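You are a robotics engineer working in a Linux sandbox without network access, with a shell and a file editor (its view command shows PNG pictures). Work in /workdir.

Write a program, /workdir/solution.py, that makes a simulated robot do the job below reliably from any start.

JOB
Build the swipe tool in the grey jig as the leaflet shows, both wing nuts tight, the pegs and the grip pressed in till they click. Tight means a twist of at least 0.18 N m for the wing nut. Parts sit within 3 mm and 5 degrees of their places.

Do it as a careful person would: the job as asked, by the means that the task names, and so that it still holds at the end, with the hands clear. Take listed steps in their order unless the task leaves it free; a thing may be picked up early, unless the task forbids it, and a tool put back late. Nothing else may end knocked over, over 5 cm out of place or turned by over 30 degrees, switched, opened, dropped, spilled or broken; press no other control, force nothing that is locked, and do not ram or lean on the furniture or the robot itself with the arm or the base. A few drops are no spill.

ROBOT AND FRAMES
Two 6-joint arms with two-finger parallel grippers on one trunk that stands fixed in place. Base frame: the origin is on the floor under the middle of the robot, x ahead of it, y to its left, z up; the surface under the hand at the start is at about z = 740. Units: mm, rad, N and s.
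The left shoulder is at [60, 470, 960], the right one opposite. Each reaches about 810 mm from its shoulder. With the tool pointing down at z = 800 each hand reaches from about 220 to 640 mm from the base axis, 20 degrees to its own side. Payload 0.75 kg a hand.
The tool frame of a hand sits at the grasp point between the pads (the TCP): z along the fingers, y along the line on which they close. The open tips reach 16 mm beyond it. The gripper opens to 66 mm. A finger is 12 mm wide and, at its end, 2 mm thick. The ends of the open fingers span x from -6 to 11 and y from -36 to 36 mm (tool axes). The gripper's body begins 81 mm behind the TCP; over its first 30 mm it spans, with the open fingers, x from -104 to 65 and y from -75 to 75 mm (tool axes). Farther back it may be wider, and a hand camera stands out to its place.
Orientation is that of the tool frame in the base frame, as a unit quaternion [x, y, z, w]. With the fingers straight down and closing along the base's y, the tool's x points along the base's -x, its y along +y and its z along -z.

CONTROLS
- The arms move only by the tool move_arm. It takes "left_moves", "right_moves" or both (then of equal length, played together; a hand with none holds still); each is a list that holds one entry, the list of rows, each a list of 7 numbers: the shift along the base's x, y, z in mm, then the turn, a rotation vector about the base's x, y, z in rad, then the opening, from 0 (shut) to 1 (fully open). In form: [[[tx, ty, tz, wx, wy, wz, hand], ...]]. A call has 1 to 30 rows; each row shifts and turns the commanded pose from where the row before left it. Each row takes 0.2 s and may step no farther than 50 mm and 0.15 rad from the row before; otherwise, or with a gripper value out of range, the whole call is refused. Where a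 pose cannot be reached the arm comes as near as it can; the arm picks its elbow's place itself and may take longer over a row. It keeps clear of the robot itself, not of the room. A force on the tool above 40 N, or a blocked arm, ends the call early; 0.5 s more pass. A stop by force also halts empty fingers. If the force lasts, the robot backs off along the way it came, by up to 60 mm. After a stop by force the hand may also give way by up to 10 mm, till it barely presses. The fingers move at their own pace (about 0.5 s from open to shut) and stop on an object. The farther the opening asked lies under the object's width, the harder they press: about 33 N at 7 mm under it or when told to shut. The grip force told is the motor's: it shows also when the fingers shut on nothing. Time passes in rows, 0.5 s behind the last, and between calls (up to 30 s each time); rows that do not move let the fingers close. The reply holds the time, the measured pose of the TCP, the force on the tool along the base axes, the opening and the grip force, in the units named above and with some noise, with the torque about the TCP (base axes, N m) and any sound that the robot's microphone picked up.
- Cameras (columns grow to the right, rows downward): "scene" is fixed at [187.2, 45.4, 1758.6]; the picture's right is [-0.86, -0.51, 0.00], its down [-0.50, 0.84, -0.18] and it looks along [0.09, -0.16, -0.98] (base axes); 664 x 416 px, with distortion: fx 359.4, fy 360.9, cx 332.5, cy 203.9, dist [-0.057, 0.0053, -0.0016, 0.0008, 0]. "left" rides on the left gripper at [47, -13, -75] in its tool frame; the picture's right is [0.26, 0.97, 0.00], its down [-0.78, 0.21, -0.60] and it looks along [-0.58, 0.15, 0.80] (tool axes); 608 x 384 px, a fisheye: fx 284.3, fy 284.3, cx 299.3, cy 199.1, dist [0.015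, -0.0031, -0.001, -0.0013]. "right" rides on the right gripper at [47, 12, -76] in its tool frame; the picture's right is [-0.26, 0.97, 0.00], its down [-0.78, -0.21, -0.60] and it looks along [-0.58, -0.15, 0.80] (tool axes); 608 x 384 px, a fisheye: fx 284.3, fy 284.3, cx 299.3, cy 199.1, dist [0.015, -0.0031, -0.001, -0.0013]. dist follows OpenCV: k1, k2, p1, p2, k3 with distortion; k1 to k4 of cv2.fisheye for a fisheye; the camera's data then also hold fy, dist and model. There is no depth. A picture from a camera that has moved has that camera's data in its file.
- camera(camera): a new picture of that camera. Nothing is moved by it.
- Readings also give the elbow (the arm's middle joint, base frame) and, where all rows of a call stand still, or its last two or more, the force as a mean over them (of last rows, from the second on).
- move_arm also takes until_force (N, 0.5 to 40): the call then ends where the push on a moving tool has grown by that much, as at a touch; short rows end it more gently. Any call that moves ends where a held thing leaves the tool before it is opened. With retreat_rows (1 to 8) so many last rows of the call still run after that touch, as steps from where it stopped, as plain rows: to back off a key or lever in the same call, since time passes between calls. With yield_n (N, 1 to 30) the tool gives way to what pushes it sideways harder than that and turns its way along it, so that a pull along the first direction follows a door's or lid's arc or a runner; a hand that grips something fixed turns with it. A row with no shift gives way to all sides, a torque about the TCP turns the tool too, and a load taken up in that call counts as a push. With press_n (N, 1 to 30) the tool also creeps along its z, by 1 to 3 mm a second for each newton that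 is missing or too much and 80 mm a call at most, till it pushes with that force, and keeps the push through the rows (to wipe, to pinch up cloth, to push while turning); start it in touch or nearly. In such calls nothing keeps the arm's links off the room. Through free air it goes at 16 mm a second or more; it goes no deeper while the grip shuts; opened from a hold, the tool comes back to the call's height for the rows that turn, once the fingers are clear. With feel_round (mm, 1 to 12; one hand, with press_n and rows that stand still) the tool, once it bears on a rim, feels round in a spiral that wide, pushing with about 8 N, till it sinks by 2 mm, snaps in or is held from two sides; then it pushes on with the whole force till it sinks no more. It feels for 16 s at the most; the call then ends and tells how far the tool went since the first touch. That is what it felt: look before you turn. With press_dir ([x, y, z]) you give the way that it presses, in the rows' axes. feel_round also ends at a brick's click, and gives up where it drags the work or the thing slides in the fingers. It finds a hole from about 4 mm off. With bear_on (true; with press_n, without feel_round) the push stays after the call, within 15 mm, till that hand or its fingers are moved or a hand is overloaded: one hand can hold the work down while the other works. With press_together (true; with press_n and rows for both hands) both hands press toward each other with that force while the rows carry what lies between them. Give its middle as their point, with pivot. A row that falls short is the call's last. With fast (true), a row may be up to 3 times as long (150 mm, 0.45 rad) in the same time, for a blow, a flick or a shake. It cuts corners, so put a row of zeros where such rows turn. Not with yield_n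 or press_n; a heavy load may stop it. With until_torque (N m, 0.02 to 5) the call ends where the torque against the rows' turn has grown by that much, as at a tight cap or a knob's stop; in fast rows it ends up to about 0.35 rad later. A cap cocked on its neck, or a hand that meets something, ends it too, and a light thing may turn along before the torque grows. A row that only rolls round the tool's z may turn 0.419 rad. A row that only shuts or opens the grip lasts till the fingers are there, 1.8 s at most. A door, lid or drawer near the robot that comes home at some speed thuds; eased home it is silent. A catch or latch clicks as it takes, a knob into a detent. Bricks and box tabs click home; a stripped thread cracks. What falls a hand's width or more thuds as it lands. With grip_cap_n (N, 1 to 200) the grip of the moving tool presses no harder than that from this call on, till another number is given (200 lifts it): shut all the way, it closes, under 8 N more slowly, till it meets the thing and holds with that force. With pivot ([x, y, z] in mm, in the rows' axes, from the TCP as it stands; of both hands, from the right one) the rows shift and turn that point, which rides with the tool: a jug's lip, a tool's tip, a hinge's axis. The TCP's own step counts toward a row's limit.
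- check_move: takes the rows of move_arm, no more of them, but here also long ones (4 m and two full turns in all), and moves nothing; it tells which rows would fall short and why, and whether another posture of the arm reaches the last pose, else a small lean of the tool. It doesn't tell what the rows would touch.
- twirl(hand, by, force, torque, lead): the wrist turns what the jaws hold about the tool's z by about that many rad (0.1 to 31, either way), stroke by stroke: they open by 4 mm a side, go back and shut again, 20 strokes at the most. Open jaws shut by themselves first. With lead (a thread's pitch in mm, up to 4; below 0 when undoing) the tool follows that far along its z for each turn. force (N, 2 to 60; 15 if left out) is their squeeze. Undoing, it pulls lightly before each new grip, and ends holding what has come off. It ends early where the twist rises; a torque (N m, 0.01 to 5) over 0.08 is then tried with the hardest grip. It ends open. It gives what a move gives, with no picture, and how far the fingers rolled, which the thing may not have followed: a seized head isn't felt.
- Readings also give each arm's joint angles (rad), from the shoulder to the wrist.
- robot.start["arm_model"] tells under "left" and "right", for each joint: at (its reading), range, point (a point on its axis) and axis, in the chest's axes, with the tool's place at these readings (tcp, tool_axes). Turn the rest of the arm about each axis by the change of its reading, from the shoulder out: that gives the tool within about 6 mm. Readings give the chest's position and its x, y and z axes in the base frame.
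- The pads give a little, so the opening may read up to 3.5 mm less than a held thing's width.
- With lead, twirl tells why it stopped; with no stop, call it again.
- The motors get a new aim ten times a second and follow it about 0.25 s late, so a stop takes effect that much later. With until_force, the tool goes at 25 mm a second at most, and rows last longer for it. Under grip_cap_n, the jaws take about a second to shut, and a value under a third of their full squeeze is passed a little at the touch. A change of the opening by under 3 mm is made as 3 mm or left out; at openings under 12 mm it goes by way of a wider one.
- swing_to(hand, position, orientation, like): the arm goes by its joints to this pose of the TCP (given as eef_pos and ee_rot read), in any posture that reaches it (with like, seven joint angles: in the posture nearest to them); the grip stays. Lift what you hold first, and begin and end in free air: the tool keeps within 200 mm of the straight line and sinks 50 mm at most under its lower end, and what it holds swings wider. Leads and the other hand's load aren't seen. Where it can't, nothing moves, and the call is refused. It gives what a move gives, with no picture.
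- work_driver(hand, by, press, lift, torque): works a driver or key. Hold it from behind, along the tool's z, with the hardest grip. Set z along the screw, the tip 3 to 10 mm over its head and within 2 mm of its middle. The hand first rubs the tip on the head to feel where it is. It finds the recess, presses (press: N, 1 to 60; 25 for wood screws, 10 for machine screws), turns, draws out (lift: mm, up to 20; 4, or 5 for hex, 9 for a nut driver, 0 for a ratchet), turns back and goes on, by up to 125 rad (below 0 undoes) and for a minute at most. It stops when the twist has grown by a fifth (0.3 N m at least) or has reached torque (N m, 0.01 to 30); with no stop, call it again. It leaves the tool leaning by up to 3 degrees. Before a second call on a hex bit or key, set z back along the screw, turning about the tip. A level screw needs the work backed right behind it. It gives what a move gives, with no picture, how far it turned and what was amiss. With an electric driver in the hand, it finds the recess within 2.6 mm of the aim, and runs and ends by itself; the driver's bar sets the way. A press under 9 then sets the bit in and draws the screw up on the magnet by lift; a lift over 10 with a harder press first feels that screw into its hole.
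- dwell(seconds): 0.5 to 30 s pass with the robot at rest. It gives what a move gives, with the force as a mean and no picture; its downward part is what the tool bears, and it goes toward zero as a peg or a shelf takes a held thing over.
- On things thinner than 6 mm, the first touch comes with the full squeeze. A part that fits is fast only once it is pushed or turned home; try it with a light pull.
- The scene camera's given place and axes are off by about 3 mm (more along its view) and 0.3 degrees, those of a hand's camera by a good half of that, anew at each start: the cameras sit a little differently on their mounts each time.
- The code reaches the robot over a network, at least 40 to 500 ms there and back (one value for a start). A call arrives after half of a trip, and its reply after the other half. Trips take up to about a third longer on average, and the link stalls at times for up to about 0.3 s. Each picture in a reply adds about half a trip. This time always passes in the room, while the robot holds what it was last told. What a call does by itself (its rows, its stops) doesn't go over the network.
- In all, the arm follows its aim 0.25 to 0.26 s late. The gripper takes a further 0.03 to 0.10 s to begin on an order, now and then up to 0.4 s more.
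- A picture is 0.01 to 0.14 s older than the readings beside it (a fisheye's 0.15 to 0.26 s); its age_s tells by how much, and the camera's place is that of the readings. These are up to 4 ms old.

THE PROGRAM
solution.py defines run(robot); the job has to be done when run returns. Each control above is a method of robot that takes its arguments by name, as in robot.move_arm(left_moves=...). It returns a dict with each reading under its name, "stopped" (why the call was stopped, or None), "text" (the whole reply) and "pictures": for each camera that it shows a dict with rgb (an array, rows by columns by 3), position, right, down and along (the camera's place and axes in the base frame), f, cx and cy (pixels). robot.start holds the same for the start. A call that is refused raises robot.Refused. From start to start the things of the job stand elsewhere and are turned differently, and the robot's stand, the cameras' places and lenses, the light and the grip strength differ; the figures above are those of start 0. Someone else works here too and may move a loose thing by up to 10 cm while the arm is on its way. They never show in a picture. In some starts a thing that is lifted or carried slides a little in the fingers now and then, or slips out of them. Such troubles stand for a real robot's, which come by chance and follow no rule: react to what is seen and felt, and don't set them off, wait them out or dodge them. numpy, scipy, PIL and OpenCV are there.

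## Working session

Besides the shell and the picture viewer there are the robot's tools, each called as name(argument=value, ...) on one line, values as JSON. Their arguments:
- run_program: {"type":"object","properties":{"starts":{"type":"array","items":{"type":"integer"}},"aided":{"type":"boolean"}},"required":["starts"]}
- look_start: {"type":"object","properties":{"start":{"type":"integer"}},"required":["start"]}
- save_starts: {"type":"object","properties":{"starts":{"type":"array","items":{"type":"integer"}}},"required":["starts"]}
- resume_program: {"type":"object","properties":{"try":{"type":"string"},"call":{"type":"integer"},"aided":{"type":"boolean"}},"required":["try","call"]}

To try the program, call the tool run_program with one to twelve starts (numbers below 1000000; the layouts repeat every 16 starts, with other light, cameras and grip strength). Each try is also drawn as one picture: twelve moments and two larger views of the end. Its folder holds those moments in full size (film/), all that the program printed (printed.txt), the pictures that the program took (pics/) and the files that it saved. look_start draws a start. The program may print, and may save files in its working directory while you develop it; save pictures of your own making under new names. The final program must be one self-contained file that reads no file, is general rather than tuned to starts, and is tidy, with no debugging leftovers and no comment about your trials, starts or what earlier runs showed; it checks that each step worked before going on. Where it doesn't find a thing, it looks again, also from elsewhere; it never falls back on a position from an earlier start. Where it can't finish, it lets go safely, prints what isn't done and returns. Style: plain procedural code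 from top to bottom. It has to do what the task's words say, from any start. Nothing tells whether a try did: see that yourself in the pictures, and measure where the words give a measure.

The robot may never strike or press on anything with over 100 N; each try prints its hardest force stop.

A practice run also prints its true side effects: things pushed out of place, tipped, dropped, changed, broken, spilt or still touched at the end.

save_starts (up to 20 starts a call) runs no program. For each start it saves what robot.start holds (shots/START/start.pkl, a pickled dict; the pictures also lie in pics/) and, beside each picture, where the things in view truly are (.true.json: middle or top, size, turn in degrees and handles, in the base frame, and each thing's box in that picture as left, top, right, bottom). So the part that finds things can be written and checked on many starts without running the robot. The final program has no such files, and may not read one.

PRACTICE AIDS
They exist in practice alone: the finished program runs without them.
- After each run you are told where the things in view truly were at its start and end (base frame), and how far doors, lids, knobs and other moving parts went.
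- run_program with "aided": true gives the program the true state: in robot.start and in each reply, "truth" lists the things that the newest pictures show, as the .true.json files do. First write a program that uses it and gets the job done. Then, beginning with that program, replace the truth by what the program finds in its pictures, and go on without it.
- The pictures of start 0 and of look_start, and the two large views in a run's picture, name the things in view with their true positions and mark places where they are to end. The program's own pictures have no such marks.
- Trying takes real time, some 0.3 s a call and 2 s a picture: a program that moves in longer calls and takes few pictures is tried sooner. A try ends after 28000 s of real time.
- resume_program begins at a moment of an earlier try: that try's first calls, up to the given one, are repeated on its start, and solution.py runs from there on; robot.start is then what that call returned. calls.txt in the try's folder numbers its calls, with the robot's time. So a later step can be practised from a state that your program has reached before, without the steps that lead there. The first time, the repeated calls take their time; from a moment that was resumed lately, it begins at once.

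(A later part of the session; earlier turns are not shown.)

View /tmp/m.png

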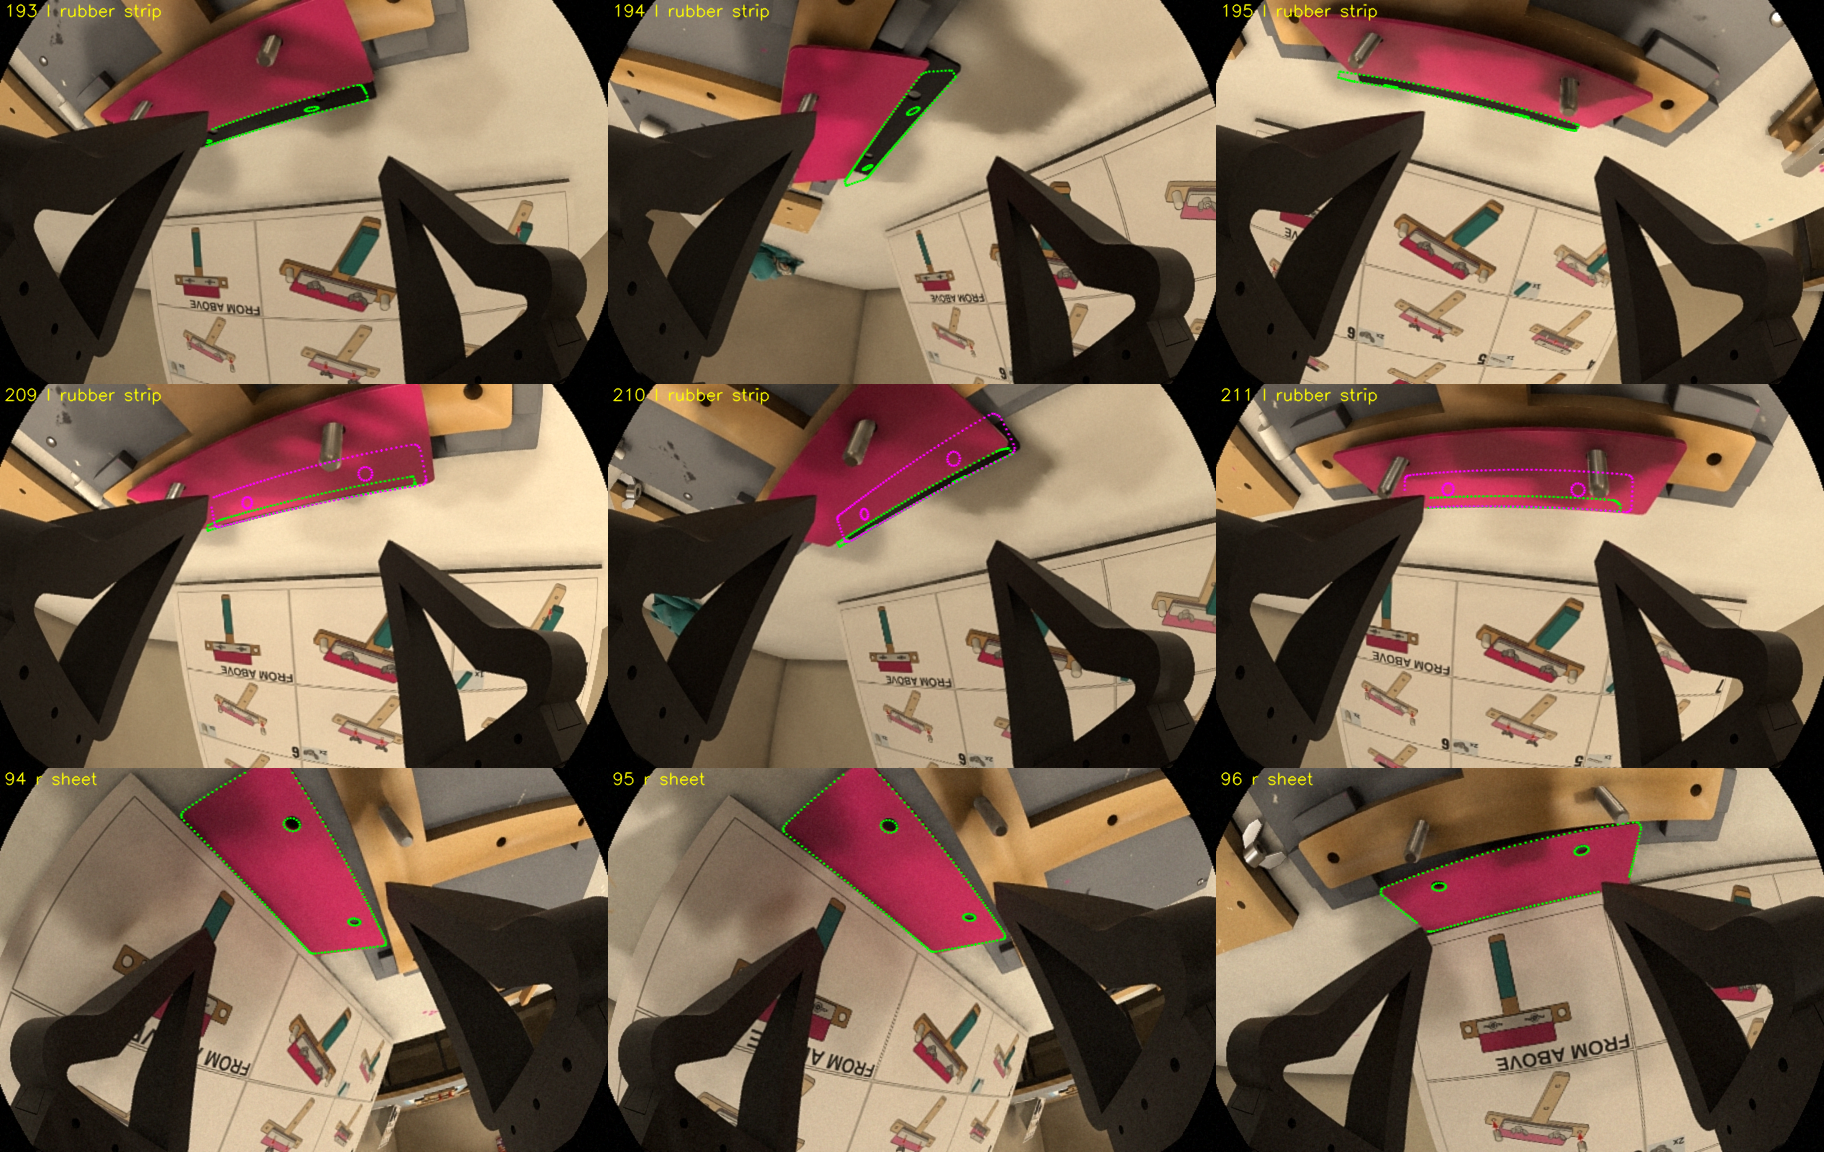

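```bash
cd /workdir/dev; wc -l src/*.py; grep -n "gives_way" -r src; cat src/36_parts.py; cat src/90_main.py
```

```text
    29 src/00_head.py
    79 src/10_math.py
   260 src/20_arm.py
   172 src/30_cam.py
    29 src/35_shapes.py
    65 src/36_parts.py
    32 src/37_hand.py
   115 src/40_calib.py
    87 src/42_search.py
    69 src/45_find.py
   123 src/50_move.py
    69 src/55_survey.py
   110 src/60_grasp.py
    34 src/61_seats.py
   124 src/62_stock.py
    94 src/64_locate.py
   121 src/65_plan.py
    78 src/68_thumb.py
   137 src/70_carry.py
    92 src/75_insert.py
   136 src/80_nut.py
    84 src/90_main.py
  2139 total
src/50_move.py:22:             if not (part.holder or part is but or but and gives_way(part.shape, but.shape))]
src/30_cam.py:110:        if other is not shape and not gives_way(other, shape):
src/36_parts.py:45:def gives_way(shape, load):
def rounded(x, y, z, corner):
    """Points of a slab with rounded upright corners."""
    centres = box((x[0] + corner, x[1] - corner), (y[0] + corner, y[1] - corner), z)
    return np.vstack([circle(centre, corner * 1.01, 16) for centre in centres])


def strip_shape(x, thickness, key, crease=180):
    """Origin: on the underside, midway between the holes; the length runs along y."""
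    edges = [hull_edges(rounded(x, (-65, 65), (0, thickness), 3), 2.5, crease, key=key)]
    edges += [hole((0, STUD * s, thickness), 3.45) for s in (-1, 1)]
    return make_shape([box((x[0] + 0.9, x[1] - 0.9), (-64.1, 64.1), (0, thickness))], np.vstack(edges))


def nut_shape():
    """Origin: middle of the underside; the wings stand along y."""
    profile = ((5.5, 1.4), (13.6, 5.5), (16, 12.3), (15.1, 18), (10.1, 18), (5.5, 8.1))
    solids = [np.array([(x, y * s, z) for y, z in profile for x in (-1.4, 1.4)]) for s in (-1, 1)]
    solids.append(post(0, 0, 6.85, 0, 8.1))
    edges = [hull_edges(points, crease=70) for points in solids]
    edges += [hole((0, 0, 8.1), 3.2, (1, 0, 0)), hole((0, 0, 0), 3.2, (1, 0, 0), -Z)]
    return make_shape(solids, np.vstack(edges))


def peg_shape():
    """Origin: where the pin leaves the body; the pin points down."""
    solids = [np.vstack([post(0, 0, 7, 0, 21.5), circle((0, 0, 23.3), 6.25), circle((0, 0, 24.05), 4.4)]),
              np.vstack([post(0, 0, 2.9, -6.5, 0), circle((0, 0, -7.6), 1.9)])]
    return make_shape(solids, np.vstack([hull_edges(points, crease=70) for points in solids]))


def grip_shape():
    """Origin: middle of the underside; the length runs along x."""
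    body = np.vstack([rounded((inset - 48, 48 - inset), (inset - 13, 13 - inset), (z, 14 - z), 4 - inset)
                      for z, inset in ((-0.1, 3), (1.1, 1.1), (3, 0))])
    solids = [body, post(-32, 0, 2.7, -8, 0), post(32, 0, 2.7, -8, 0)]
    return make_shape(solids, np.vstack([hull_edges(points, 2, key=(-1.5, 0.75, 0.75)) for points in solids]))


SHEET = strip_shape((-12, 44), 2, (1, -1.2, 0.2))
RUBBER = strip_shape((-10, 10), 3, (-1, 0, 0))
BAR = strip_shape((-11, 11), 6, (0, 0, 0), 70)
NUT, PEG, GRIP = nut_shape(), peg_shape(), grip_shape()


def gives_way(shape, load):
    """The loose sheet sags under a strip, so it is then not where it was seen."""
    return shape is SHEET and load in (RUBBER, BAR)


def furniture_shape(solids, unseen=()):
    return make_shape([*solids, *unseen], np.vstack([hull_edges(points, 4, 60) for points in solids]))


def leaflet_shape():
    """Origin: middle of the board's foot; the room behind the board counts as filled."""
    edges = [edge((0, -210, 2), (0, 210, 2), -X, (-X, -X), step=4)]
    edges += [edge((0, y, 0), (0, y, 200), np.sign(y) * Y, (-X, -X), step=4) for y in (-210, 210)]
    return make_shape([box((0.5, 400), (-209.5, 209.5), (0, 335))], np.vstack(edges))


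LEAFLET = leaflet_shape()
BLOCK = furniture_shape([box((-90, 90), (-62, 62), (0, 14))],
                        [post(*p, 2.5, 14, 21) for p in box((-60, 60), (-33, 33), (0,))[:, :2]])
REST = furniture_shape([box((-60, 60), (-82, 82), (0, 4))]
                       + [box((43 * s, 53 * s), (-82, 82), (4, 20)) for s in (-1, 1)])
# ---------------------------------------------------------------- the job

def clear_the_way():
    """Moves one small part from where the sheet would shut it in; tells whether none is left there."""
    for part in world.parts:
        if not part.kind.long and distance(apply(part.pose, part.kind.points), [(SHEET, paddle_pose())]).min() < 35:
            part = confirm(part)
            move = take(part, staging_places(part, part.kind.rests[0]))
            put_down(move.arm, move.place)
            return False
    return True


def fill(seat):
    """Looks how far a seat's part has got and takes it one step farther; tells whether it is home."""
    loose = [part for part in world.parts if part.kind is seat.kind and part.seat in (None, seat)]
    target = apply(paddle_pose(), seat.place[:3, 3])
    part = confirm(min(loose, key=lambda part: np.linalg.norm(middle(part) - target))) if loose else hunt(seat.kind)
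    snap, pop = world.heard.rfind("snap"), world.heard.rfind("pop")
    if seat.snaps and snap != pop:
        part.fast = snap > pop
    part.seat, world.heard = None, ""
    report_state(part, seat)  # DBG
    upright = angle(part.pose[:3, 2], Z) < {PEG_KIND.name: 3.5, GRIP_KIND.name: 6}.get(seat.kind.name, 12)
    home = part.fast and upright and height(part, seat) < seat.place[2, 3] + 1.8
    if not engaged(part, seat):
        part.fast = False
        move = take(part, paddle_pose() @ seat.goals)
        if move.final:
            insert(move.arm, seat)
        else:
            put_down(move.arm, move.place)
    elif seat.snaps and not home:
        press_again(part, seat)
    elif seat.kind is NUT_KIND and not home:
        tighten(part, seat)
    else:
        yaw = bearing((inv(paddle_pose()) @ part.pose)[:, 0]) if seat.kind is NUT_KIND else 0
        part.seat, part.pose = seat, paddle_pose() @ seat.place @ spin(Z, yaw)
    return part.seat is seat


def persist(step, *arguments):
    """Repeats a step until it tells that it is done, tidying up after each mishap."""
    world.misses, world.vain_hunts, mishaps, untidy = [], 0, 0, False
    for _ in range(50):
        try:
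            if untidy:
                recover()
            untidy = False
            checkpoint(f'c{world.robot.calls}')  # DBG
            if step(*arguments):
                return
        except Failed as trouble:
            mishaps, untidy = mishaps + 1, True
            if mishaps > 25 or world.vain_hunts > 8:
                raise
            print(f"Trying again: {trouble}.")
    raise Failed("a part keeps coming to lie wrongly")


def run(robot):
    vars(world).update(robot=robot, jig_found=False, parts=[], furniture=[], views=[], misses=[], blanks=[], heard="",
                       vain_hunts=0)
    start_calibration()
    world.arms = [make_arm(name, index, robot.start) for index, name in enumerate(("left", "right"))]
    try:
        for arm in world.arms:
            calibrate_arm(arm)
        pin_jig()
        take_stock()
        persist(clear_the_way)
        for seat in SEATS + SEATS[-3:-1]:  # the pegs are checked once more at the end
            persist(fill, seat)
        print("The swipe tool is built.")
    except (Failed, robot.Refused) as trouble:
        undone = [seat.name for seat in SEATS if not any(part.seat is seat for part in world.parts)]
        print(f"Given up: {trouble}. Not done: {', '.join(undone)}.")
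    try:
        recover()
        for arm in world.arms:
            park(arm)
    except (Failed, robot.Refused) as trouble:
        print(f"The hands may not be clear: {trouble}.")
```

```bash
cd /workdir/dev; cat src/70_carry.py
```

```text
# ---------------------------------------------------------------- picking up and putting down

HOVER = 16.0


def scatter(T, across, up, tilt, yaw):
    """Spread of a pose as columns of own-frame twists, from its spreads in the base frame (mm, degrees)."""
    return np.kron(np.eye(2), T[:3, :3].T) * np.r_[across, across, up, np.radians([tilt, tilt, yaw])]


def doubt(T, *spreads):
    return scatter(T, *spreads) @ scatter(T, *spreads).T


def refit(view, shape, guess, narrow, wide):
    """Fits a shape in one view: within the narrow spread of the guess, unless it has clearly shifted farther."""
    near = judge([view], shape, fit([view], shape, guess, narrow @ narrow.T))
    far = search([view], shape, guess[None], wide, 6000)
    near.shifted, far.shifted = False, True
    apart = np.subtract(*[pixels(view, apply(found.pose, shape.edges[:, :3])) for found in (near, far)])
    better = far.merit > 1.2 * near.merit + 0.25 and far.share > max(near.share - 0.1, 0.65)
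    return far if better and np.linalg.norm(apart, axis=1).mean() > 3.5 else near


def see_in_hand(arm):
    """Finds how the held part sits in the fingers, from the hand's own picture."""
    part, view = arm.held, look(arm)
    about_pads = adjoint(inv(part.grasped) @ shift(*PAD))
    wobble, swing = (0.15, 0.2) if part.kind is NUT_KIND else (0.015, 0.1 if part.kind.long else 0.04)
    found = refit(view, part.shape, view.tool @ part.grasped, about_pads * (0.7, 0.5, 0.7, 0.015, 0.04, 0.015),
                  about_pads * (2.5, 0.4, 2.5, wobble, swing, wobble))
    report_hand(part, view, found)  # DBG
    part.in_hand = inv(view.tool) @ found.pose
    if found.shifted:
        part.grasped, part.slid = part.in_hand, True


def come_down(arm, part, move):
    """Lowers the open fingers round the part. They feel for what it lies on, unless that is so narrow that they
    would pass it and close on it."""
    T, things = part.pose @ move.grasp, obstacles(part)
    up, afloat = way_out(T), np.clip(distance(apply(part.pose, part.kind.points), things).min(), 0, 2)
    shut, opened = clearance(np.array([raised(T, -2.5)] * 2), [move.width, arm.opening], things)
    if part.kind.long and shut < -0.5 and opened > 0:
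        sink(arm, (tool(arm) - T)[:3, 3] @ up - 3, 8, up)
        feel_down(arm, (tool(arm) - T)[2, 3] - 0.6)
    else:
        sink(arm, (tool(arm) - T)[:3, 3] @ up + 1.5 + afloat * (not part.kind.long), 8, up)


def grasp(part, move):
    """Closes the fingers on the part, after a last look at it from just above."""
    arm, up = move.arm, way_out(part.pose @ move.grasp)
    world.misses.append(part.pose @ move.grasp)
    set_fingers(arm, move.width + (7 if move.loose else 11))
    travel(arm, shift(*up * (HOVER + 14)) @ part.pose @ move.grasp)
    land(arm, shift(*up * HOVER) @ part.pose @ move.grasp, tolerance=2, tries=2)
    view = look(arm)
    found = refit(view, part.shape, part.pose, scatter(part.pose, 0.8, 0.5, 1, 1.5), scatter(part.pose, 3, 0.3, 0.5, 4))
    report_hover(part, view, found)  # DBG
    if found.match < (0.18 if found.shifted else 0.06):
        world.blanks.append(middle(part))
        raise Failed(f"the {part.kind.name} is not where it was")
    part.pose = found.pose
    land(arm, shift(*up * HOVER) @ part.pose @ move.grasp, tolerance=0.8, tries=4)
    come_down(arm, part, move)
    print('   at grasp', gap(tool(arm), part.pose @ move.grasp) * [1, 1, 1, 57, 57, 57])  # DBG
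    width = set_fingers(arm, 0, part.kind.force, rows=7)
    print('   width', width, 'of', round(move.width, 1))  # DBG
    if width < 1:
        world.blanks.append(middle(part))
    if width < (1 if part.kind is NUT_KIND else 10) or not move.loose and not -4.5 < width - move.width < 2:
        raise Failed(f"the fingers have not got the {part.kind.name} properly")
    world.misses.pop()
    part.grasped, part.holder, arm.held = inv(tool(arm)) @ part.pose, arm, part
    part.grasped[1, 3] = inv(move.grasp)[1, 3]
    part.in_hand, part.slid = part.grasped, False
    radius = np.linalg.norm(apply(part.in_hand, part.kind.points) - PAD, axis=1).max()
    part.dangle = radius if move.loose and part.kind.long else 0


def take(part, goals):
    """Picks the part up for its next move towards the goals."""
    move = plan(part, goals)
    if move.cost < 100 and move.arm is not part.seen_by and locate(part, move.arm):
        move = plan(part, goals)
    elusive = part.kind.long and middle(part)[2] < TABLE + 16 and len(world.misses) % 4 == 3
    if elusive or move.cost > (28 if part.kind.long else 100):
        slide = plan_slide(part)
        if slide.cost < min(move.cost + 20 * elusive, 100):
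            slide_clear(part, slide)
            raise Failed(f"the {part.kind.name} had to be slid clear")
    if move.cost > 100:
        raise Failed(f"no hand gets at the {part.kind.name}")
    report_plan(part, move)  # DBG
    grasp(part, move)
    back_out(move.arm, 35 + part.dangle)
    if not move.loose:
        see_in_hand(move.arm)
    return move


def let_go(arm):
    part = arm.held
    if part:
        fallen = shift(*(where(part) - part.pose)[:2, 3], 0) @ part.pose
        part.pose, part.holder, arm.held = plain(part.kind, where(part) if arm.width > 1 else fallen), None, None
    set_fingers(arm, arm.width + 11)
    back_out(arm)


def put_down(arm, place):
    """Lowers the held part at the place until it rests, and lets go."""
    part = arm.held
    T = place @ inv(part.in_hand)
    travel(arm, raised(T, 30 + part.dangle))
    land(arm, raised(T, 10), tolerance=1.5, tries=3)
    sink(arm, (where(part) - place)[2, 3] - 1)
    feel_down(arm, 12)
    sink(arm, -2)
    print('   put', gap(where(part), place) * [1, 1, 1, 57, 57, 57])  # DBG
    let_go(arm)


def recover():
    """After a mishap: lays down what is still held, and gets the hands open and up."""
    for arm in world.arms:
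        part = arm.held
        send(arm, [arm.command] * 4)
        if part and not any(seat.kind is part.kind and engaged(part, seat) for seat in SEATS):
            for attitude in (part.pose, where(part)):
                if arm.held and arm.width > 1:
                    with suppress(Failed):
                        back_out(arm)
                        put_down(arm, best_place(arm, staging_places(part, attitude)))
        if not arm.parked:
            let_go(arm)
```

```bash
cd /workdir/dev; cat src/30_cam.py src/50_move.py src/62_stock.py src/64_locate.py
```

```text
# ---------------------------------------------------------------- cameras and edge fitting

def camera_pose(picture):
    U, _, V = np.linalg.svd(np.c_[picture["right"], picture["down"], picture["along"]])
    return pose(U @ V, picture["position"])


def fisheye(view, x, y, z):
    """Column and row of points given in the camera's frame."""
    fx, fy, cx, cy, k1, k2, k3, k4 = view.lens
    r = np.sqrt(x * x + y * y) + 1e-9
    t = np.arctan2(r, z)
    s = np.minimum(t * t, 2.2)
    scale = t * (1 + s * (k1 + s * (k2 + s * (k3 + s * k4)))) / r
    return cx + fx * scale * x, cy + fy * scale * y


def project(view, points):
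    return np.stack(fisheye(view, points[..., 0], points[..., 1], points[..., 2]), -1)


def pixels(view, points):
    return project(view, apply(inv(view.pose), points))


def in_frame(view, uv, border=4):
    (rows, columns, _), (f, _, cx, cy), u, v = view.rgb.shape, view.lens[:4], uv[..., 0], uv[..., 1]
    inside = (u > border) & (v > border) & (u < columns - 1 - border) & (v < rows - 1 - border)
    return inside & ((u - cx) ** 2 + (v - cy) ** 2 < (1.02 * f) ** 2)


def sample(image, uv):
    uv = uv.astype(np.float32)
    return np.float32(cv2.remap(image, uv[..., 0], uv[..., 1], cv2.INTER_CUBIC, borderMode=cv2.BORDER_REPLICATE))


def edge(a, b, out, faces=(Z, Z), sharp=True, step=3.0, radius=0.0, key=(0, 0, 0)):
    """Samples of a straight edge: place, tangent, outward side, both face normals, sharpness, rounding,
    and the colour in which the inner side outshines the outer (zero if unknown)."""
    a, b = np.array(a, float), np.array(b, float)
    count = max(1, round(np.linalg.norm(b - a) / step))
    points = a + np.outer((np.arange(count) + 0.5) / count, b - a)
    return np.c_[points, np.tile(np.r_[unit(b - a), out, faces[0], faces[1], sharp, radius, key], (count, 1))]


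def circle(centre, radius, count=24):
    a = (np.arange(count) + 0.5) * 2 * np.pi / count
    return np.add(centre, radius * np.c_[np.cos(a), np.sin(a), 0 * a])


def hole(centre, radius, key=(0, 0, 0), face=Z):
    rim = circle(centre, radius * 1.02, 16)
    return np.vstack([edge(a, b, unit(centre - (a + b) / 2), (face, face), key=key)
                      for a, b in zip(rim, np.roll(rim, 1, 0))])


def box(x, y, z):
    return np.array([(a, b, c) for a in x for b in y for c in z], float)


def post(x, y, radius, low, high):
    return np.vstack([circle((x, y, low), radius), circle((x, y, high), radius)])


def hull_edges(points, step=1.5, crease=180, radius=0.0, key=(0, 0, 0)):
    """Edge samples of a convex solid; those bent by more than crease degrees show from the front too."""
    hull, found = ConvexHull(points), []
    for i, corners in enumerate(hull.simplices):
        for k, j in enumerate(hull.neighbors[i]):
            faces = hull.equations[i, :3], hull.equations[j, :3]
            bend = angle(*faces)
            if i < j and bend > 1:
                a, b = points[np.delete(corners, k)]
                found.append(edge(a, b, unit(faces[0] + faces[1]), faces, bend > crease, step, radius, key))
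    return np.vstack(found)


def make_shape(solids, edges=None):
    """A rigid shape made of convex solids."""
    planes = [np.unique(ConvexHull(points).equations.round(5), axis=0) for points in solids]
    boxes = [((points.max(0) + points.min(0)) / 2, np.ptp(points, axis=0) / 2) for points in solids]
    return Record(solids=solids, planes=planes, boxes=boxes, edges=edges)


def hidden(points, eye, shape, T, margin):
    """Which points the shape at pose T, grown by the margin, hides from the eye."""
    back = inv(T)
    points, eye = apply(back, points), apply(back, eye)
    result = np.zeros(len(points), bool)
    for planes in shape.planes:
        beyond = planes[:, :3] @ points.T + planes[:, 3:] - margin
        rate = planes[:, :3] @ (eye - points).T
        crossing = -beyond / np.where(rate == 0, 1e-9, rate)
        result |= (crossing * (rate < 0)).max(0, initial=0) < np.where(rate < 0, 1, crossing).min(0, initial=1)
    return result


def outlining(E, eyes):
    """Which edge samples show as edges from an eye, or several, given in the shape's frame."""
    first, second = [eyes @ faces.T > (E[:, :3] * faces).sum(1) for faces in (E[:, 9:12], E[:, 12:15])]
    return (first != second) | (first & (E[:, 15] > 0))


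def visible_edges(view, shape, T):
    eye = view.pose[:3, 3]
    E = shape.edges[outlining(shape.edges, apply(inv(T), eye))]
    points = apply(T, E[:, :3])
    shown = in_frame(view, pixels(view, points)) & ~hidden(points, eye, shape, T, -0.05)
    for other, place, margin in view.covers:
        if other is not shape and not gives_way(other, shape):
            shown[shown] = ~hidden(points[shown], eye, other, place, margin)
    return E[shown]


def edge_geometry(view, T, E):
    """Pixel, outward image normal and derivative by the shape's own twist for each edge sample."""
    relative = inv(view.pose) @ T
    points = apply(relative, E[:, :3])
    uv = project(view, points)
    D = np.stack([(project(view, points + 0.01 * axis) - uv) / 0.01 for axis in relative[:3, :3].T], -1)
    tangent = unit(np.einsum("nij,nj->ni", D, E[:, 3:6]))
    normal = np.c_[-tangent[:, 1], tangent[:, 0]]
    slope = np.einsum("ni,nij->nj", normal, D)
    side = np.where((slope * E[:, 6:9]).sum(1) < 0, -1, 1)[:, None]
    uv = uv + normal * side * E[:, 16:17] * np.linalg.norm(slope, axis=1, keepdims=True)
    return uv, normal * side, np.c_[slope, np.cross(E[:, :3], slope)] * side


def find_edges(view, key, uv, normal, spread):
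    """Offset and strength of the likeliest image edge along each normal."""
    steps = np.arange(-np.ceil(3 * spread) - 2, np.ceil(3 * spread) + 2.1, 0.5)
    along = normal[:, None, ::-1] * (-0.8, 0.8)
    probe = uv[:, None] + steps[:, None] * normal[:, None]
    colours = sum(sample(view.rgb, probe + k * along) for k in (-1, 0, 1)) / 3
    light = colours ** 2 / (2 * colours.mean((1, 2), keepdims=True) + 20)
    fall, steps = light[:, :-2] - light[:, 2:], steps[1:-1]
    fall = np.where(key.any(1)[:, None], np.einsum("nsc,nc->ns", fall, key), np.sqrt((fall ** 2).mean(2)))
    peaks = np.zeros_like(fall)
    peaks[:, 1:-1] = fall[:, 1:-1] * ((fall[:, 1:-1] >= fall[:, :-2]) & (fall[:, 1:-1] > fall[:, 2:]))
    merit = np.sqrt(peaks.clip(0)) * np.exp(-0.5 * (steps / (1.7 * spread)) ** 2)
    best, each = merit.argmax(1).clip(1, len(steps) - 2), np.arange(len(uv))
    a, b, c = fall[each, best - 1], fall[each, best], fall[each, best + 1]
    offset = steps[best] + 0.5 * np.clip(0.5 * (a - c) / np.minimum(a - 2 * b + c, -1e-6), -1, 1)
    return offset, np.where(merit.max(1) > 0, b, 0)


def fit(views, shape, guess, covariance, faint=10.0):
    """Fits the shape's edges to the views, held to the guess by its covariance (own-frame twist)."""
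    T, stiffness, spread = guess, np.linalg.inv(covariance), None
    result = Record(pose=guess, information=np.zeros((6, 6)), count=0, share=0.0)
    for _ in range(10):
        seen = [(view, visible_edges(view, shape, T)) for view in views]
        seen = [(view, *edge_geometry(view, T, E), E[:, 17:]) for view, E in seen if len(E) > 3]
        if not seen:
            break
        J = np.vstack([item[3] for item in seen])
        if spread is None:
            spread = np.clip(np.sqrt(((J @ covariance) * J).sum(1).mean()), 1.0, 9.0)
        offset, strength = np.hstack([find_edges(view, key, uv, n, spread) for view, uv, n, _, key in seen])
        drift, step = gap(inv(guess) @ T, np.eye(4)), np.zeros(6)
        for _ in range(5):
            miss = offset - J @ step
            weight = np.clip(strength / faint, 0, 1) ** 2 / (1 + (miss / (0.8 * spread)) ** 2) ** 2
            weighted = J.T * weight / (1.2 * spread) ** 2
            step = np.linalg.solve(weighted @ J + stiffness, weighted @ offset - stiffness @ drift)
        T = T @ small(step)
        good = (abs(offset - J @ step) < 0.9) & (strength > 0.4 * faint)
        result = Record(pose=T, information=weighted @ J, count=good.sum(), share=good.mean())
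        if spread <= 0.6:
            break
        spread = max(0.6, 0.68 * spread)
    return result
# ---------------------------------------------------------------- getting about without collisions

TABLE_TOP = make_shape([box((-2000, 2000), (-2000, 2000), (TABLE - 500, TABLE))])
ROBOT_STAND = make_shape([box((-2000, 170), (-2000, 2000), (0, 870))])


def where(part):
    return tool(part.holder) @ part.in_hand if part.holder else part.pose


def middle(part):
    return apply(where(part), part.kind.middle)


def fixtures():
    jig = [(JIG, jig_pose()), (PLATE, jig_pose()), (PADDLE, paddle_pose())] if world.jig_found else []
    return jig + [(thing.shape, thing.pose) for thing in world.furniture]


def obstacles(but=None):
    parts = [(part.shape, part.pose) for part in world.parts
             if not (part.holder or part is but or but and gives_way(part.shape, but.shape))]
    return [(TABLE_TOP, np.eye(4)), (ROBOT_STAND, np.eye(4))] + fixtures() + parts


def distance(points, things):
    """Distance of each point from the nearest box of the things, up to 40 mm."""
    flat = np.ascontiguousarray(points.reshape(-1, 3).T, np.float32)
    result = np.full(flat.shape[1], 40.0)
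    for shape, T in things:
        local = np.float32(T[:3, :3].T) @ (flat - np.float32(T[:3, 3:]))
        for centre, half in np.float32(shape.boxes)[..., None]:
            beyond = abs(local - centre) - half
            near = np.flatnonzero(beyond.max(0) < 40)
            beyond = beyond[:, near]
            apart = np.linalg.norm(beyond.clip(0), axis=0) + beyond.max(0).clip(None, 0)
            result[near] = np.minimum(result[near], apart)
    return result.reshape(points.shape[:-1])


def clearance(tools, opening, things, load=np.zeros((0, 3))):
    """Room to spare round the hand, and the points of its load, at each of the tool poses."""
    points = np.vstack([FINGER_POINTS, FINGER_POINTS * (1, -1, 1), BODY_POINTS, load])
    side = np.r_[np.repeat([0.5, -0.5], len(FINGER_POINTS)), np.zeros(len(BODY_POINTS) + len(load))]
    need = 0.05 * (FINGERTIP[2] - points[:, 2]) * (np.arange(len(points)) < len(points) - len(load))
    points = points + (np.reshape(opening, (-1, 1)) * side)[..., None] * Y
    return (distance(points @ tools[:, :3, :3].swapaxes(1, 2) + tools[:, None, :3, 3], things) - need).min(1)


def way_out(T):
    """Upwards within the plane of the pads."""
    return unit(Z - T[..., 2, 1:2] * T[..., :3, 1])


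def ease(arm, tools, openings, things):
    """How comfortably the arm takes each tool pose, at all its openings, and gets there from above.
    Below zero it cannot."""
    above = tools.copy()
    above[:, :3, 3] += 35 * way_out(tools)
    result = 40 * np.minimum(reach(arm, tools), reach(arm, above) + 0.05)
    result[(result < 0) | (tools[:, 2, 2] > -0.48)] = -np.inf
    for opening in (openings + np.zeros((len(tools), 1))).T:
        open_ones = np.flatnonzero(result > -10)
        for chunk in np.split(open_ones, range(1000, len(open_ones), 1000)) if len(open_ones) else ():
            result[chunk] = np.minimum(result[chunk], 2 * clearance(tools[chunk], opening[chunk], things))
    return result


def load_points(arm):
    """Points of the held part, and of the circle that it may sweep if it dangles."""
    if not arm.held:
        return np.zeros((0, 3))
    swept = PAD + arm.held.dangle * spins(15, Y)[:, :3, 0]
    return np.vstack([apply(arm.held.in_hand, arm.held.shape.edges[::4, :3]), swept])


def find_way(arm, T):
    """Joint angles that swing the arm to the tool pose T, raised and drawn in as far as is needed."""
    start, goal, things, best = true_angles(arm), angles_for(arm, T), obstacles(), (-10, None)
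    for lift, pull in ((0, 0), (0.06, 0), (0.14, 0), (0.14, 0.3), (0.28, 0), (0.28, 0.4), (0.4, 0.8), (0.1, 0.8)):
        detour = np.array([0, -lift - 0.6 * pull, pull, 0, 0, 0])
        stops = [start, start + detour, goal + detour, goal] if lift else [start, goal]
        path = np.vstack([sweep(a, b) for a, b in zip(stops, stops[1:])])
        room = clearance(np.array([tool_at(arm, a) for a in [start, *path]]), arm.width, things, load_points(arm))
        spare = room.min() - min(14, room[0] - 0.5, room[-1] - 0.5)
        if len(room) > 8:
            spare = min(spare, room[3:-3].min() - 14)
        if spare > best[0]:
            best = spare, path
        if spare >= 0:
            break
    return best[1]


def travel(arm, T, aside=False):
    """Brings the tool to T, with the other arm out of the way."""
    for other in world.arms:
        if other is not arm and not other.parked and not aside:
            park(other)
    path = find_way(arm, T)
    if path is None:
        raise Failed(f"the {arm.name} arm finds no free way")
    arm.bias, arm.landings, arm.parked = np.zeros(6), 0, aside
    drive(arm, path)


def back_out(arm, length=35):
    T = tool(arm)
    drive(arm, line(arm, T, shift(*way_out(T) * length) @ T, 12), learn=False)


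def gaze(arm, point, R, away):
    """Tool pose of orientation R whose camera has the point in the free part of its picture."""
    lens = lens_in_hand(arm)
    return pose(R, point - R @ apply(lens, away * unit(np.array([0, -0.3, 1]))))


def park(arm):
    travel(arm, pose(facing(0), (330, arm.side * 450, 980)), aside=True)


def outward(arm, point):
    return bearing(point - arm.shoulder)
# ---------------------------------------------------------------- finding the things on the table

GROUND, SCALE = np.array([(-260, -520), (330, 520)]), 1.25


def overhead(level):
    """The survey's views merged as seen from above, so high over the table: edge field and colours."""
    if level in world.layers:
        return world.layers[level]
    points = grid(*(jig_pose()[:2, 3] + GROUND), TABLE + level, SCALE)
    total, weights = np.zeros(points.shape[:2] + (5,), np.float32), np.full(points.shape[:2] + (1,), 1e-4, np.float32)
    for view in world.views:
        eye = view.pose[:3, 3]
        near = np.ix_(abs(points[:, 0, 1] - eye[1]) < 260, abs(points[0, :, 0] - eye[0]) < 260)
        colours, valid = plan_view(view, points[near])
        for thing in world.furniture:
            if thing.shape is LEAFLET:
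                valid[valid] = ~hidden(points[near][valid], eye, LEAFLET, thing.pose, 0)
        if valid.sum() > 500:
            weight = np.float32(valid * unit(eye - points[near])[..., 2] ** 6)[..., None]
            total[near] += weight * np.dstack([edge_field(colours, valid, 0.01), balanced(colours, valid)])
            weights[near] += weight
    world.layers[level] = Record(points=points, field=total[..., :2] / (weights + 0.02),
                                 colours=total[..., 2:] / weights)
    return world.layers[level]


def outline_stencil(kind, T):
    """Edge field of the kind as seen from above, for correlating."""
    E = kind.shape.edges[outlining(kind.shape.edges, apply(inv(T), 1e4 * Z))]
    cells, (u, v, _) = apply(T, E[:, :3])[:, :2] / SCALE, (E[:, 3:6] @ T[:3, :3].T).T
    half = int(abs(cells).max()) + 1
    image = np.zeros((2 * half + 1, 2 * half + 1, 2), np.float32)
    np.add.at(image, tuple((cells[:, ::-1].round().astype(int) + half).T), np.c_[v * v - u * u, -2 * u * v])
    return image / len(E)


def likely_places(kind, count):
    """Where the merged views look most like the kind: poses of its middle, and their scores."""
    step = np.degrees((4 if kind.long else 2) / kind.levers.max())
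    headings = np.arange(-25, 25, step) if kind is LEAFLET_KIND else np.arange(0, 180 if kind.long else 360, step)
    best, merit = np.zeros(overhead(7).field.shape), 0
    for level in kind.levels:
        layer = overhead(level)
        weight = np.float32(kind.stands_out(layer.colours) * allowed(kind, layer.points))
        field = cv2.split(ridges(layer.field, 1.5 if kind.long else 0.7))
        for T in kind.lies[:len(kind.rests)]:
            for heading in headings:
                pattern = cv2.split(outline_stencil(kind, spin(Z, heading) @ T))
                score = weight * sum(cv2.filter2D(a, -1, b) for a, b in zip(field, pattern))
                best[score > merit], merit = (level, heading), np.maximum(merit, score)
    if not kind.long:
        merit -= np.maximum(*[cv2.morphologyEx(merit, cv2.MORPH_OPEN, np.ones(size)) for size in ((1, 45), (45, 1))])
    places = []
    for _ in range(count):
        cell = np.unravel_index(merit.argmax(), merit.shape)
        places.append((shift(*layer.points[cell][:2], TABLE + best[cell][0]) @ spin(Z, best[cell][1]), merit[cell]))
        merit[np.linalg.norm(layer.points - layer.points[cell], axis=-1) < 16] = -1
    return places


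def allowed(kind, points):
    """Where the middle of such a thing can be: the leaflet behind the jig, the block beside it, a part on something."""
    if kind is LEAFLET_KIND:
        return apply(inv(jig_pose()), points)[..., 0] > 40
    if kind.grasps is None:
        return distance(points * (1, 1, 0) + TABLE * Z, fixtures()) > 30
    room = distance(points, obstacles())
    return room > -3 if kind.long else (room > 2) & (room < 12)


def best_views(point, count):
    """The survey's nearest and steepest views of a point."""
    def shows(view):
        uv = pixels(view, point)
        return in_frame(view, uv, 25) and free_pixels(view)[int(uv[1]), int(uv[0])]

    views = sorted(world.views, key=lambda view: np.linalg.norm((view.pose[:3, 3] - point) * (1, 1, 0.6)))
    views = list(filter(shows, views))[:count]
    for view in views:
        view.covers = covers(view)
    return views


def spread_of(kind, radius, turning):
    return np.diag(np.r_[radius, radius, radius, np.minimum(turning, radius / kind.levers)])


def resting(kind, point):
    """Odds for poses of a small part near the point: it rests on something, but neither in it nor on the leaflet."""
    things = [(shape, T) for shape, T in obstacles() if shape is not kind.shape and distance(point, [(shape, T)]) < 40]
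    leaflet = [(shape, T) for shape, T in things if shape is LEAFLET]
    points = kind.shape.edges[::len(kind.shape.edges) // 40, :3]

    def odds(poses):
        placed = points @ poses[..., :3, :3].swapaxes(-1, -2) + poses[..., None, :3, 3]
        room = np.maximum(distance(placed, things), -10 * (points[:, 2] > -0.5)).min(-1)  # a pin may be in a hole
        misfit = (abs(room - 0.4) - 1.8).clip(0)
        return np.exp(-(misfit / 3) ** 2) * (distance(placed.mean(-2), leaflet) > 12)
    return odds if kind.grasps and not kind.long else lambda poses: 1


def seek(kind, place, views, count=12000):
    """Best fit of the kind, however it lies, with its middle near the place."""
    turns, spread = spins(15), spread_of(kind, 3.5, 0.17)
    if kind is LEAFLET_KIND:
        turns, spread = np.array([shift(0, y, 0) for y in range(-200, 201, 10)]), spread * (1, 2, 1, 0.3, 0.3, 1)
    elif kind.long:
        slides = range(-21, 22, 7) if kind.grasps else [0]
        turns = np.vstack([spins(180) @ shift(*kind.along * slide) for slide in slides])
    return search(views, kind.shape, (place @ turns[:, None] @ kind.lies).reshape(-1, 4, 4), spread, count,
                  resting(kind, place[:3, 3]))


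def find(kind):
    """What may be things of the kind in the survey's views, the likeliest first."""
    leads = []
    for place, score in likely_places(kind, 4 if kind.long else 14):
        views = best_views(place[:3, 3], 20 if kind is LEAFLET_KIND else 8 if kind.long else 4)
        if views:
            found = seek(kind, place, views, 6000)
            leads.append(Record(kind=kind, shape=kind.shape, pose=plain(kind, found.pose), merit=found.merit,
                                rank=found.merit * max(score, 0) ** 0.4, holder=None, seat=None, fast=False))
    return sorted(leads, key=lambda lead: -(lead.merit if kind.long else lead.rank))
# ---------------------------------------------------------------- keeping track of the parts

SURE = 1.4


def pinpoint(kind, guess, views):
    """Best fit of the kind at the guess, or lying any other way close by; a belief over 1 means that it is there."""
    best = search(views, kind.shape, guess[None], spread_of(kind, 1.5, 0.1), 2000, resting(kind, guess[:3, 3]))
    for _ in range(2):
        place = shift(*apply(best.pose, kind.middle)) @ spin(Z, bearing(best.pose[:, 0]))
        best = max(best, seek(kind, place, views), key=lambda found: found.merit)
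    best.belief = min(best.match / 0.12, best.merit / np.sqrt(1.2 * len(views)), (best.share / 0.53) ** 2)
    best.belief *= 0.85 if kind.long else 1 + 0.1 * min(world.vain_hunts, 4)
    best.belief *= 0.8 ** sum(np.linalg.norm(apply(best.pose, kind.middle) - point) < 10 for point in world.blanks)
    return best


def locate(part, arm=None):
    """Takes close-ups of where the part is thought to be, more of them in doubt; tells whether it is there."""
    kind, part.seen_by = part.kind, arm or nearest_arm(middle(part))
    views, best = [], Record(pose=part.pose)
    for yaws in ((0, -65, 65), (125, 30, -125)):
        views += close_ups(part.seen_by, apply(best.pose, kind.middle), 150 if kind.long else 115, yaws)
        if not views:
            return False
        best = pinpoint(kind, best.pose, views)
        report_locate(part, best, views)  # DBG
        if not 0.75 < best.belief < SURE:
            break
    if best.belief > 1:
        part.pose, part.belief = plain(kind, best.pose), best.belief
    return best.belief > 1


def gather(kind):
    """Adds what is missing of a kind to the stock, where the survey shows it and close-ups bear it out."""
    def is_new(lead):
        return all(np.linalg.norm(middle(lead) - middle(part)) > 12 or part.kind is SHEET_KIND for part in world.parts)

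    missing, found = sum(seat.kind is kind for seat in SEATS) - sum(part.kind is kind for part in world.parts), []
    for lead in find(kind)[:3 + 2 * missing]:
        if sum(part.belief > SURE for part in found) < missing and is_new(lead) and locate(lead) and is_new(lead):
            found.append(lead)
            world.parts.append(lead)
    found.sort(key=lambda part: -part.belief)
    world.parts = [part for part in world.parts if part not in found[missing:]]
    return found[:missing]


def find_furniture():
    """Renews the places of the leaflet and of the block, where the survey shows them."""
    for kind, least, outdated in ((LEAFLET_KIND, 2.2, (LEAFLET, BACKDROP)), (BLOCK_KIND, 4, (BLOCK,))):
        for lead in find(kind)[:1]:
            if lead.merit > least:
                world.furniture = [thing for thing in world.furniture if thing.shape not in outdated] + [lead]
                world.layers = {}
            print('furniture', kind.name, spot(lead), round(lead.merit, 1))  # DBG


def take_stock():
    """Surveys the table and finds the leaflet, the block, the parts, and the rest that the strips lie on."""
    survey(apply(jig_pose(), (-30, 0, 0)), 140, 3)
    find_furniture()
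    strips = [part for kind in (SHEET_KIND, RUBBER_KIND, BAR_KIND) for part in gather(kind)
              if part.pose[2, 3] > TABLE + 15]
    if strips:
        centre = np.mean([middle(part) for part in strips], 0)
        T = shift(*centre[:2], TABLE) @ spin(Z, bearing(strips[0].pose[:, 1]))
        found = fit(best_views(centre, 8), REST, T, doubt(T, 5, 0.3, 0.2, 1))
        world.furniture.append(Record(shape=REST, pose=found.pose, holder=None))
    for kind in (GRIP_KIND, NUT_KIND, PEG_KIND):
        gather(kind)


def hunt(kind, last_seen=None):
    """Looks for a missing part with new pictures: round where it was last seen, then all over the table."""
    everywhere = apply(jig_pose(), (-30, 0, 0)) + world.dice.uniform(-40, 40, 3)
    for area in [(last_seen, 85, 1), (everywhere, 120, 4)][last_seen is None:]:
        world.views = []
        survey(*area)
        if world.vain_hunts and area[0] is everywhere:
            find_furniture()
        for part in gather(kind):
            return part
    world.blanks, world.vain_hunts = [], world.vain_hunts + 1
    raise Failed(f"a {kind.name} is nowhere to be seen")


def confirm(part):
    """The part, located anew wherever it has got to."""
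    if locate(part):
        return part
    world.parts.remove(part)
    return hunt(part.kind, middle(part))
```

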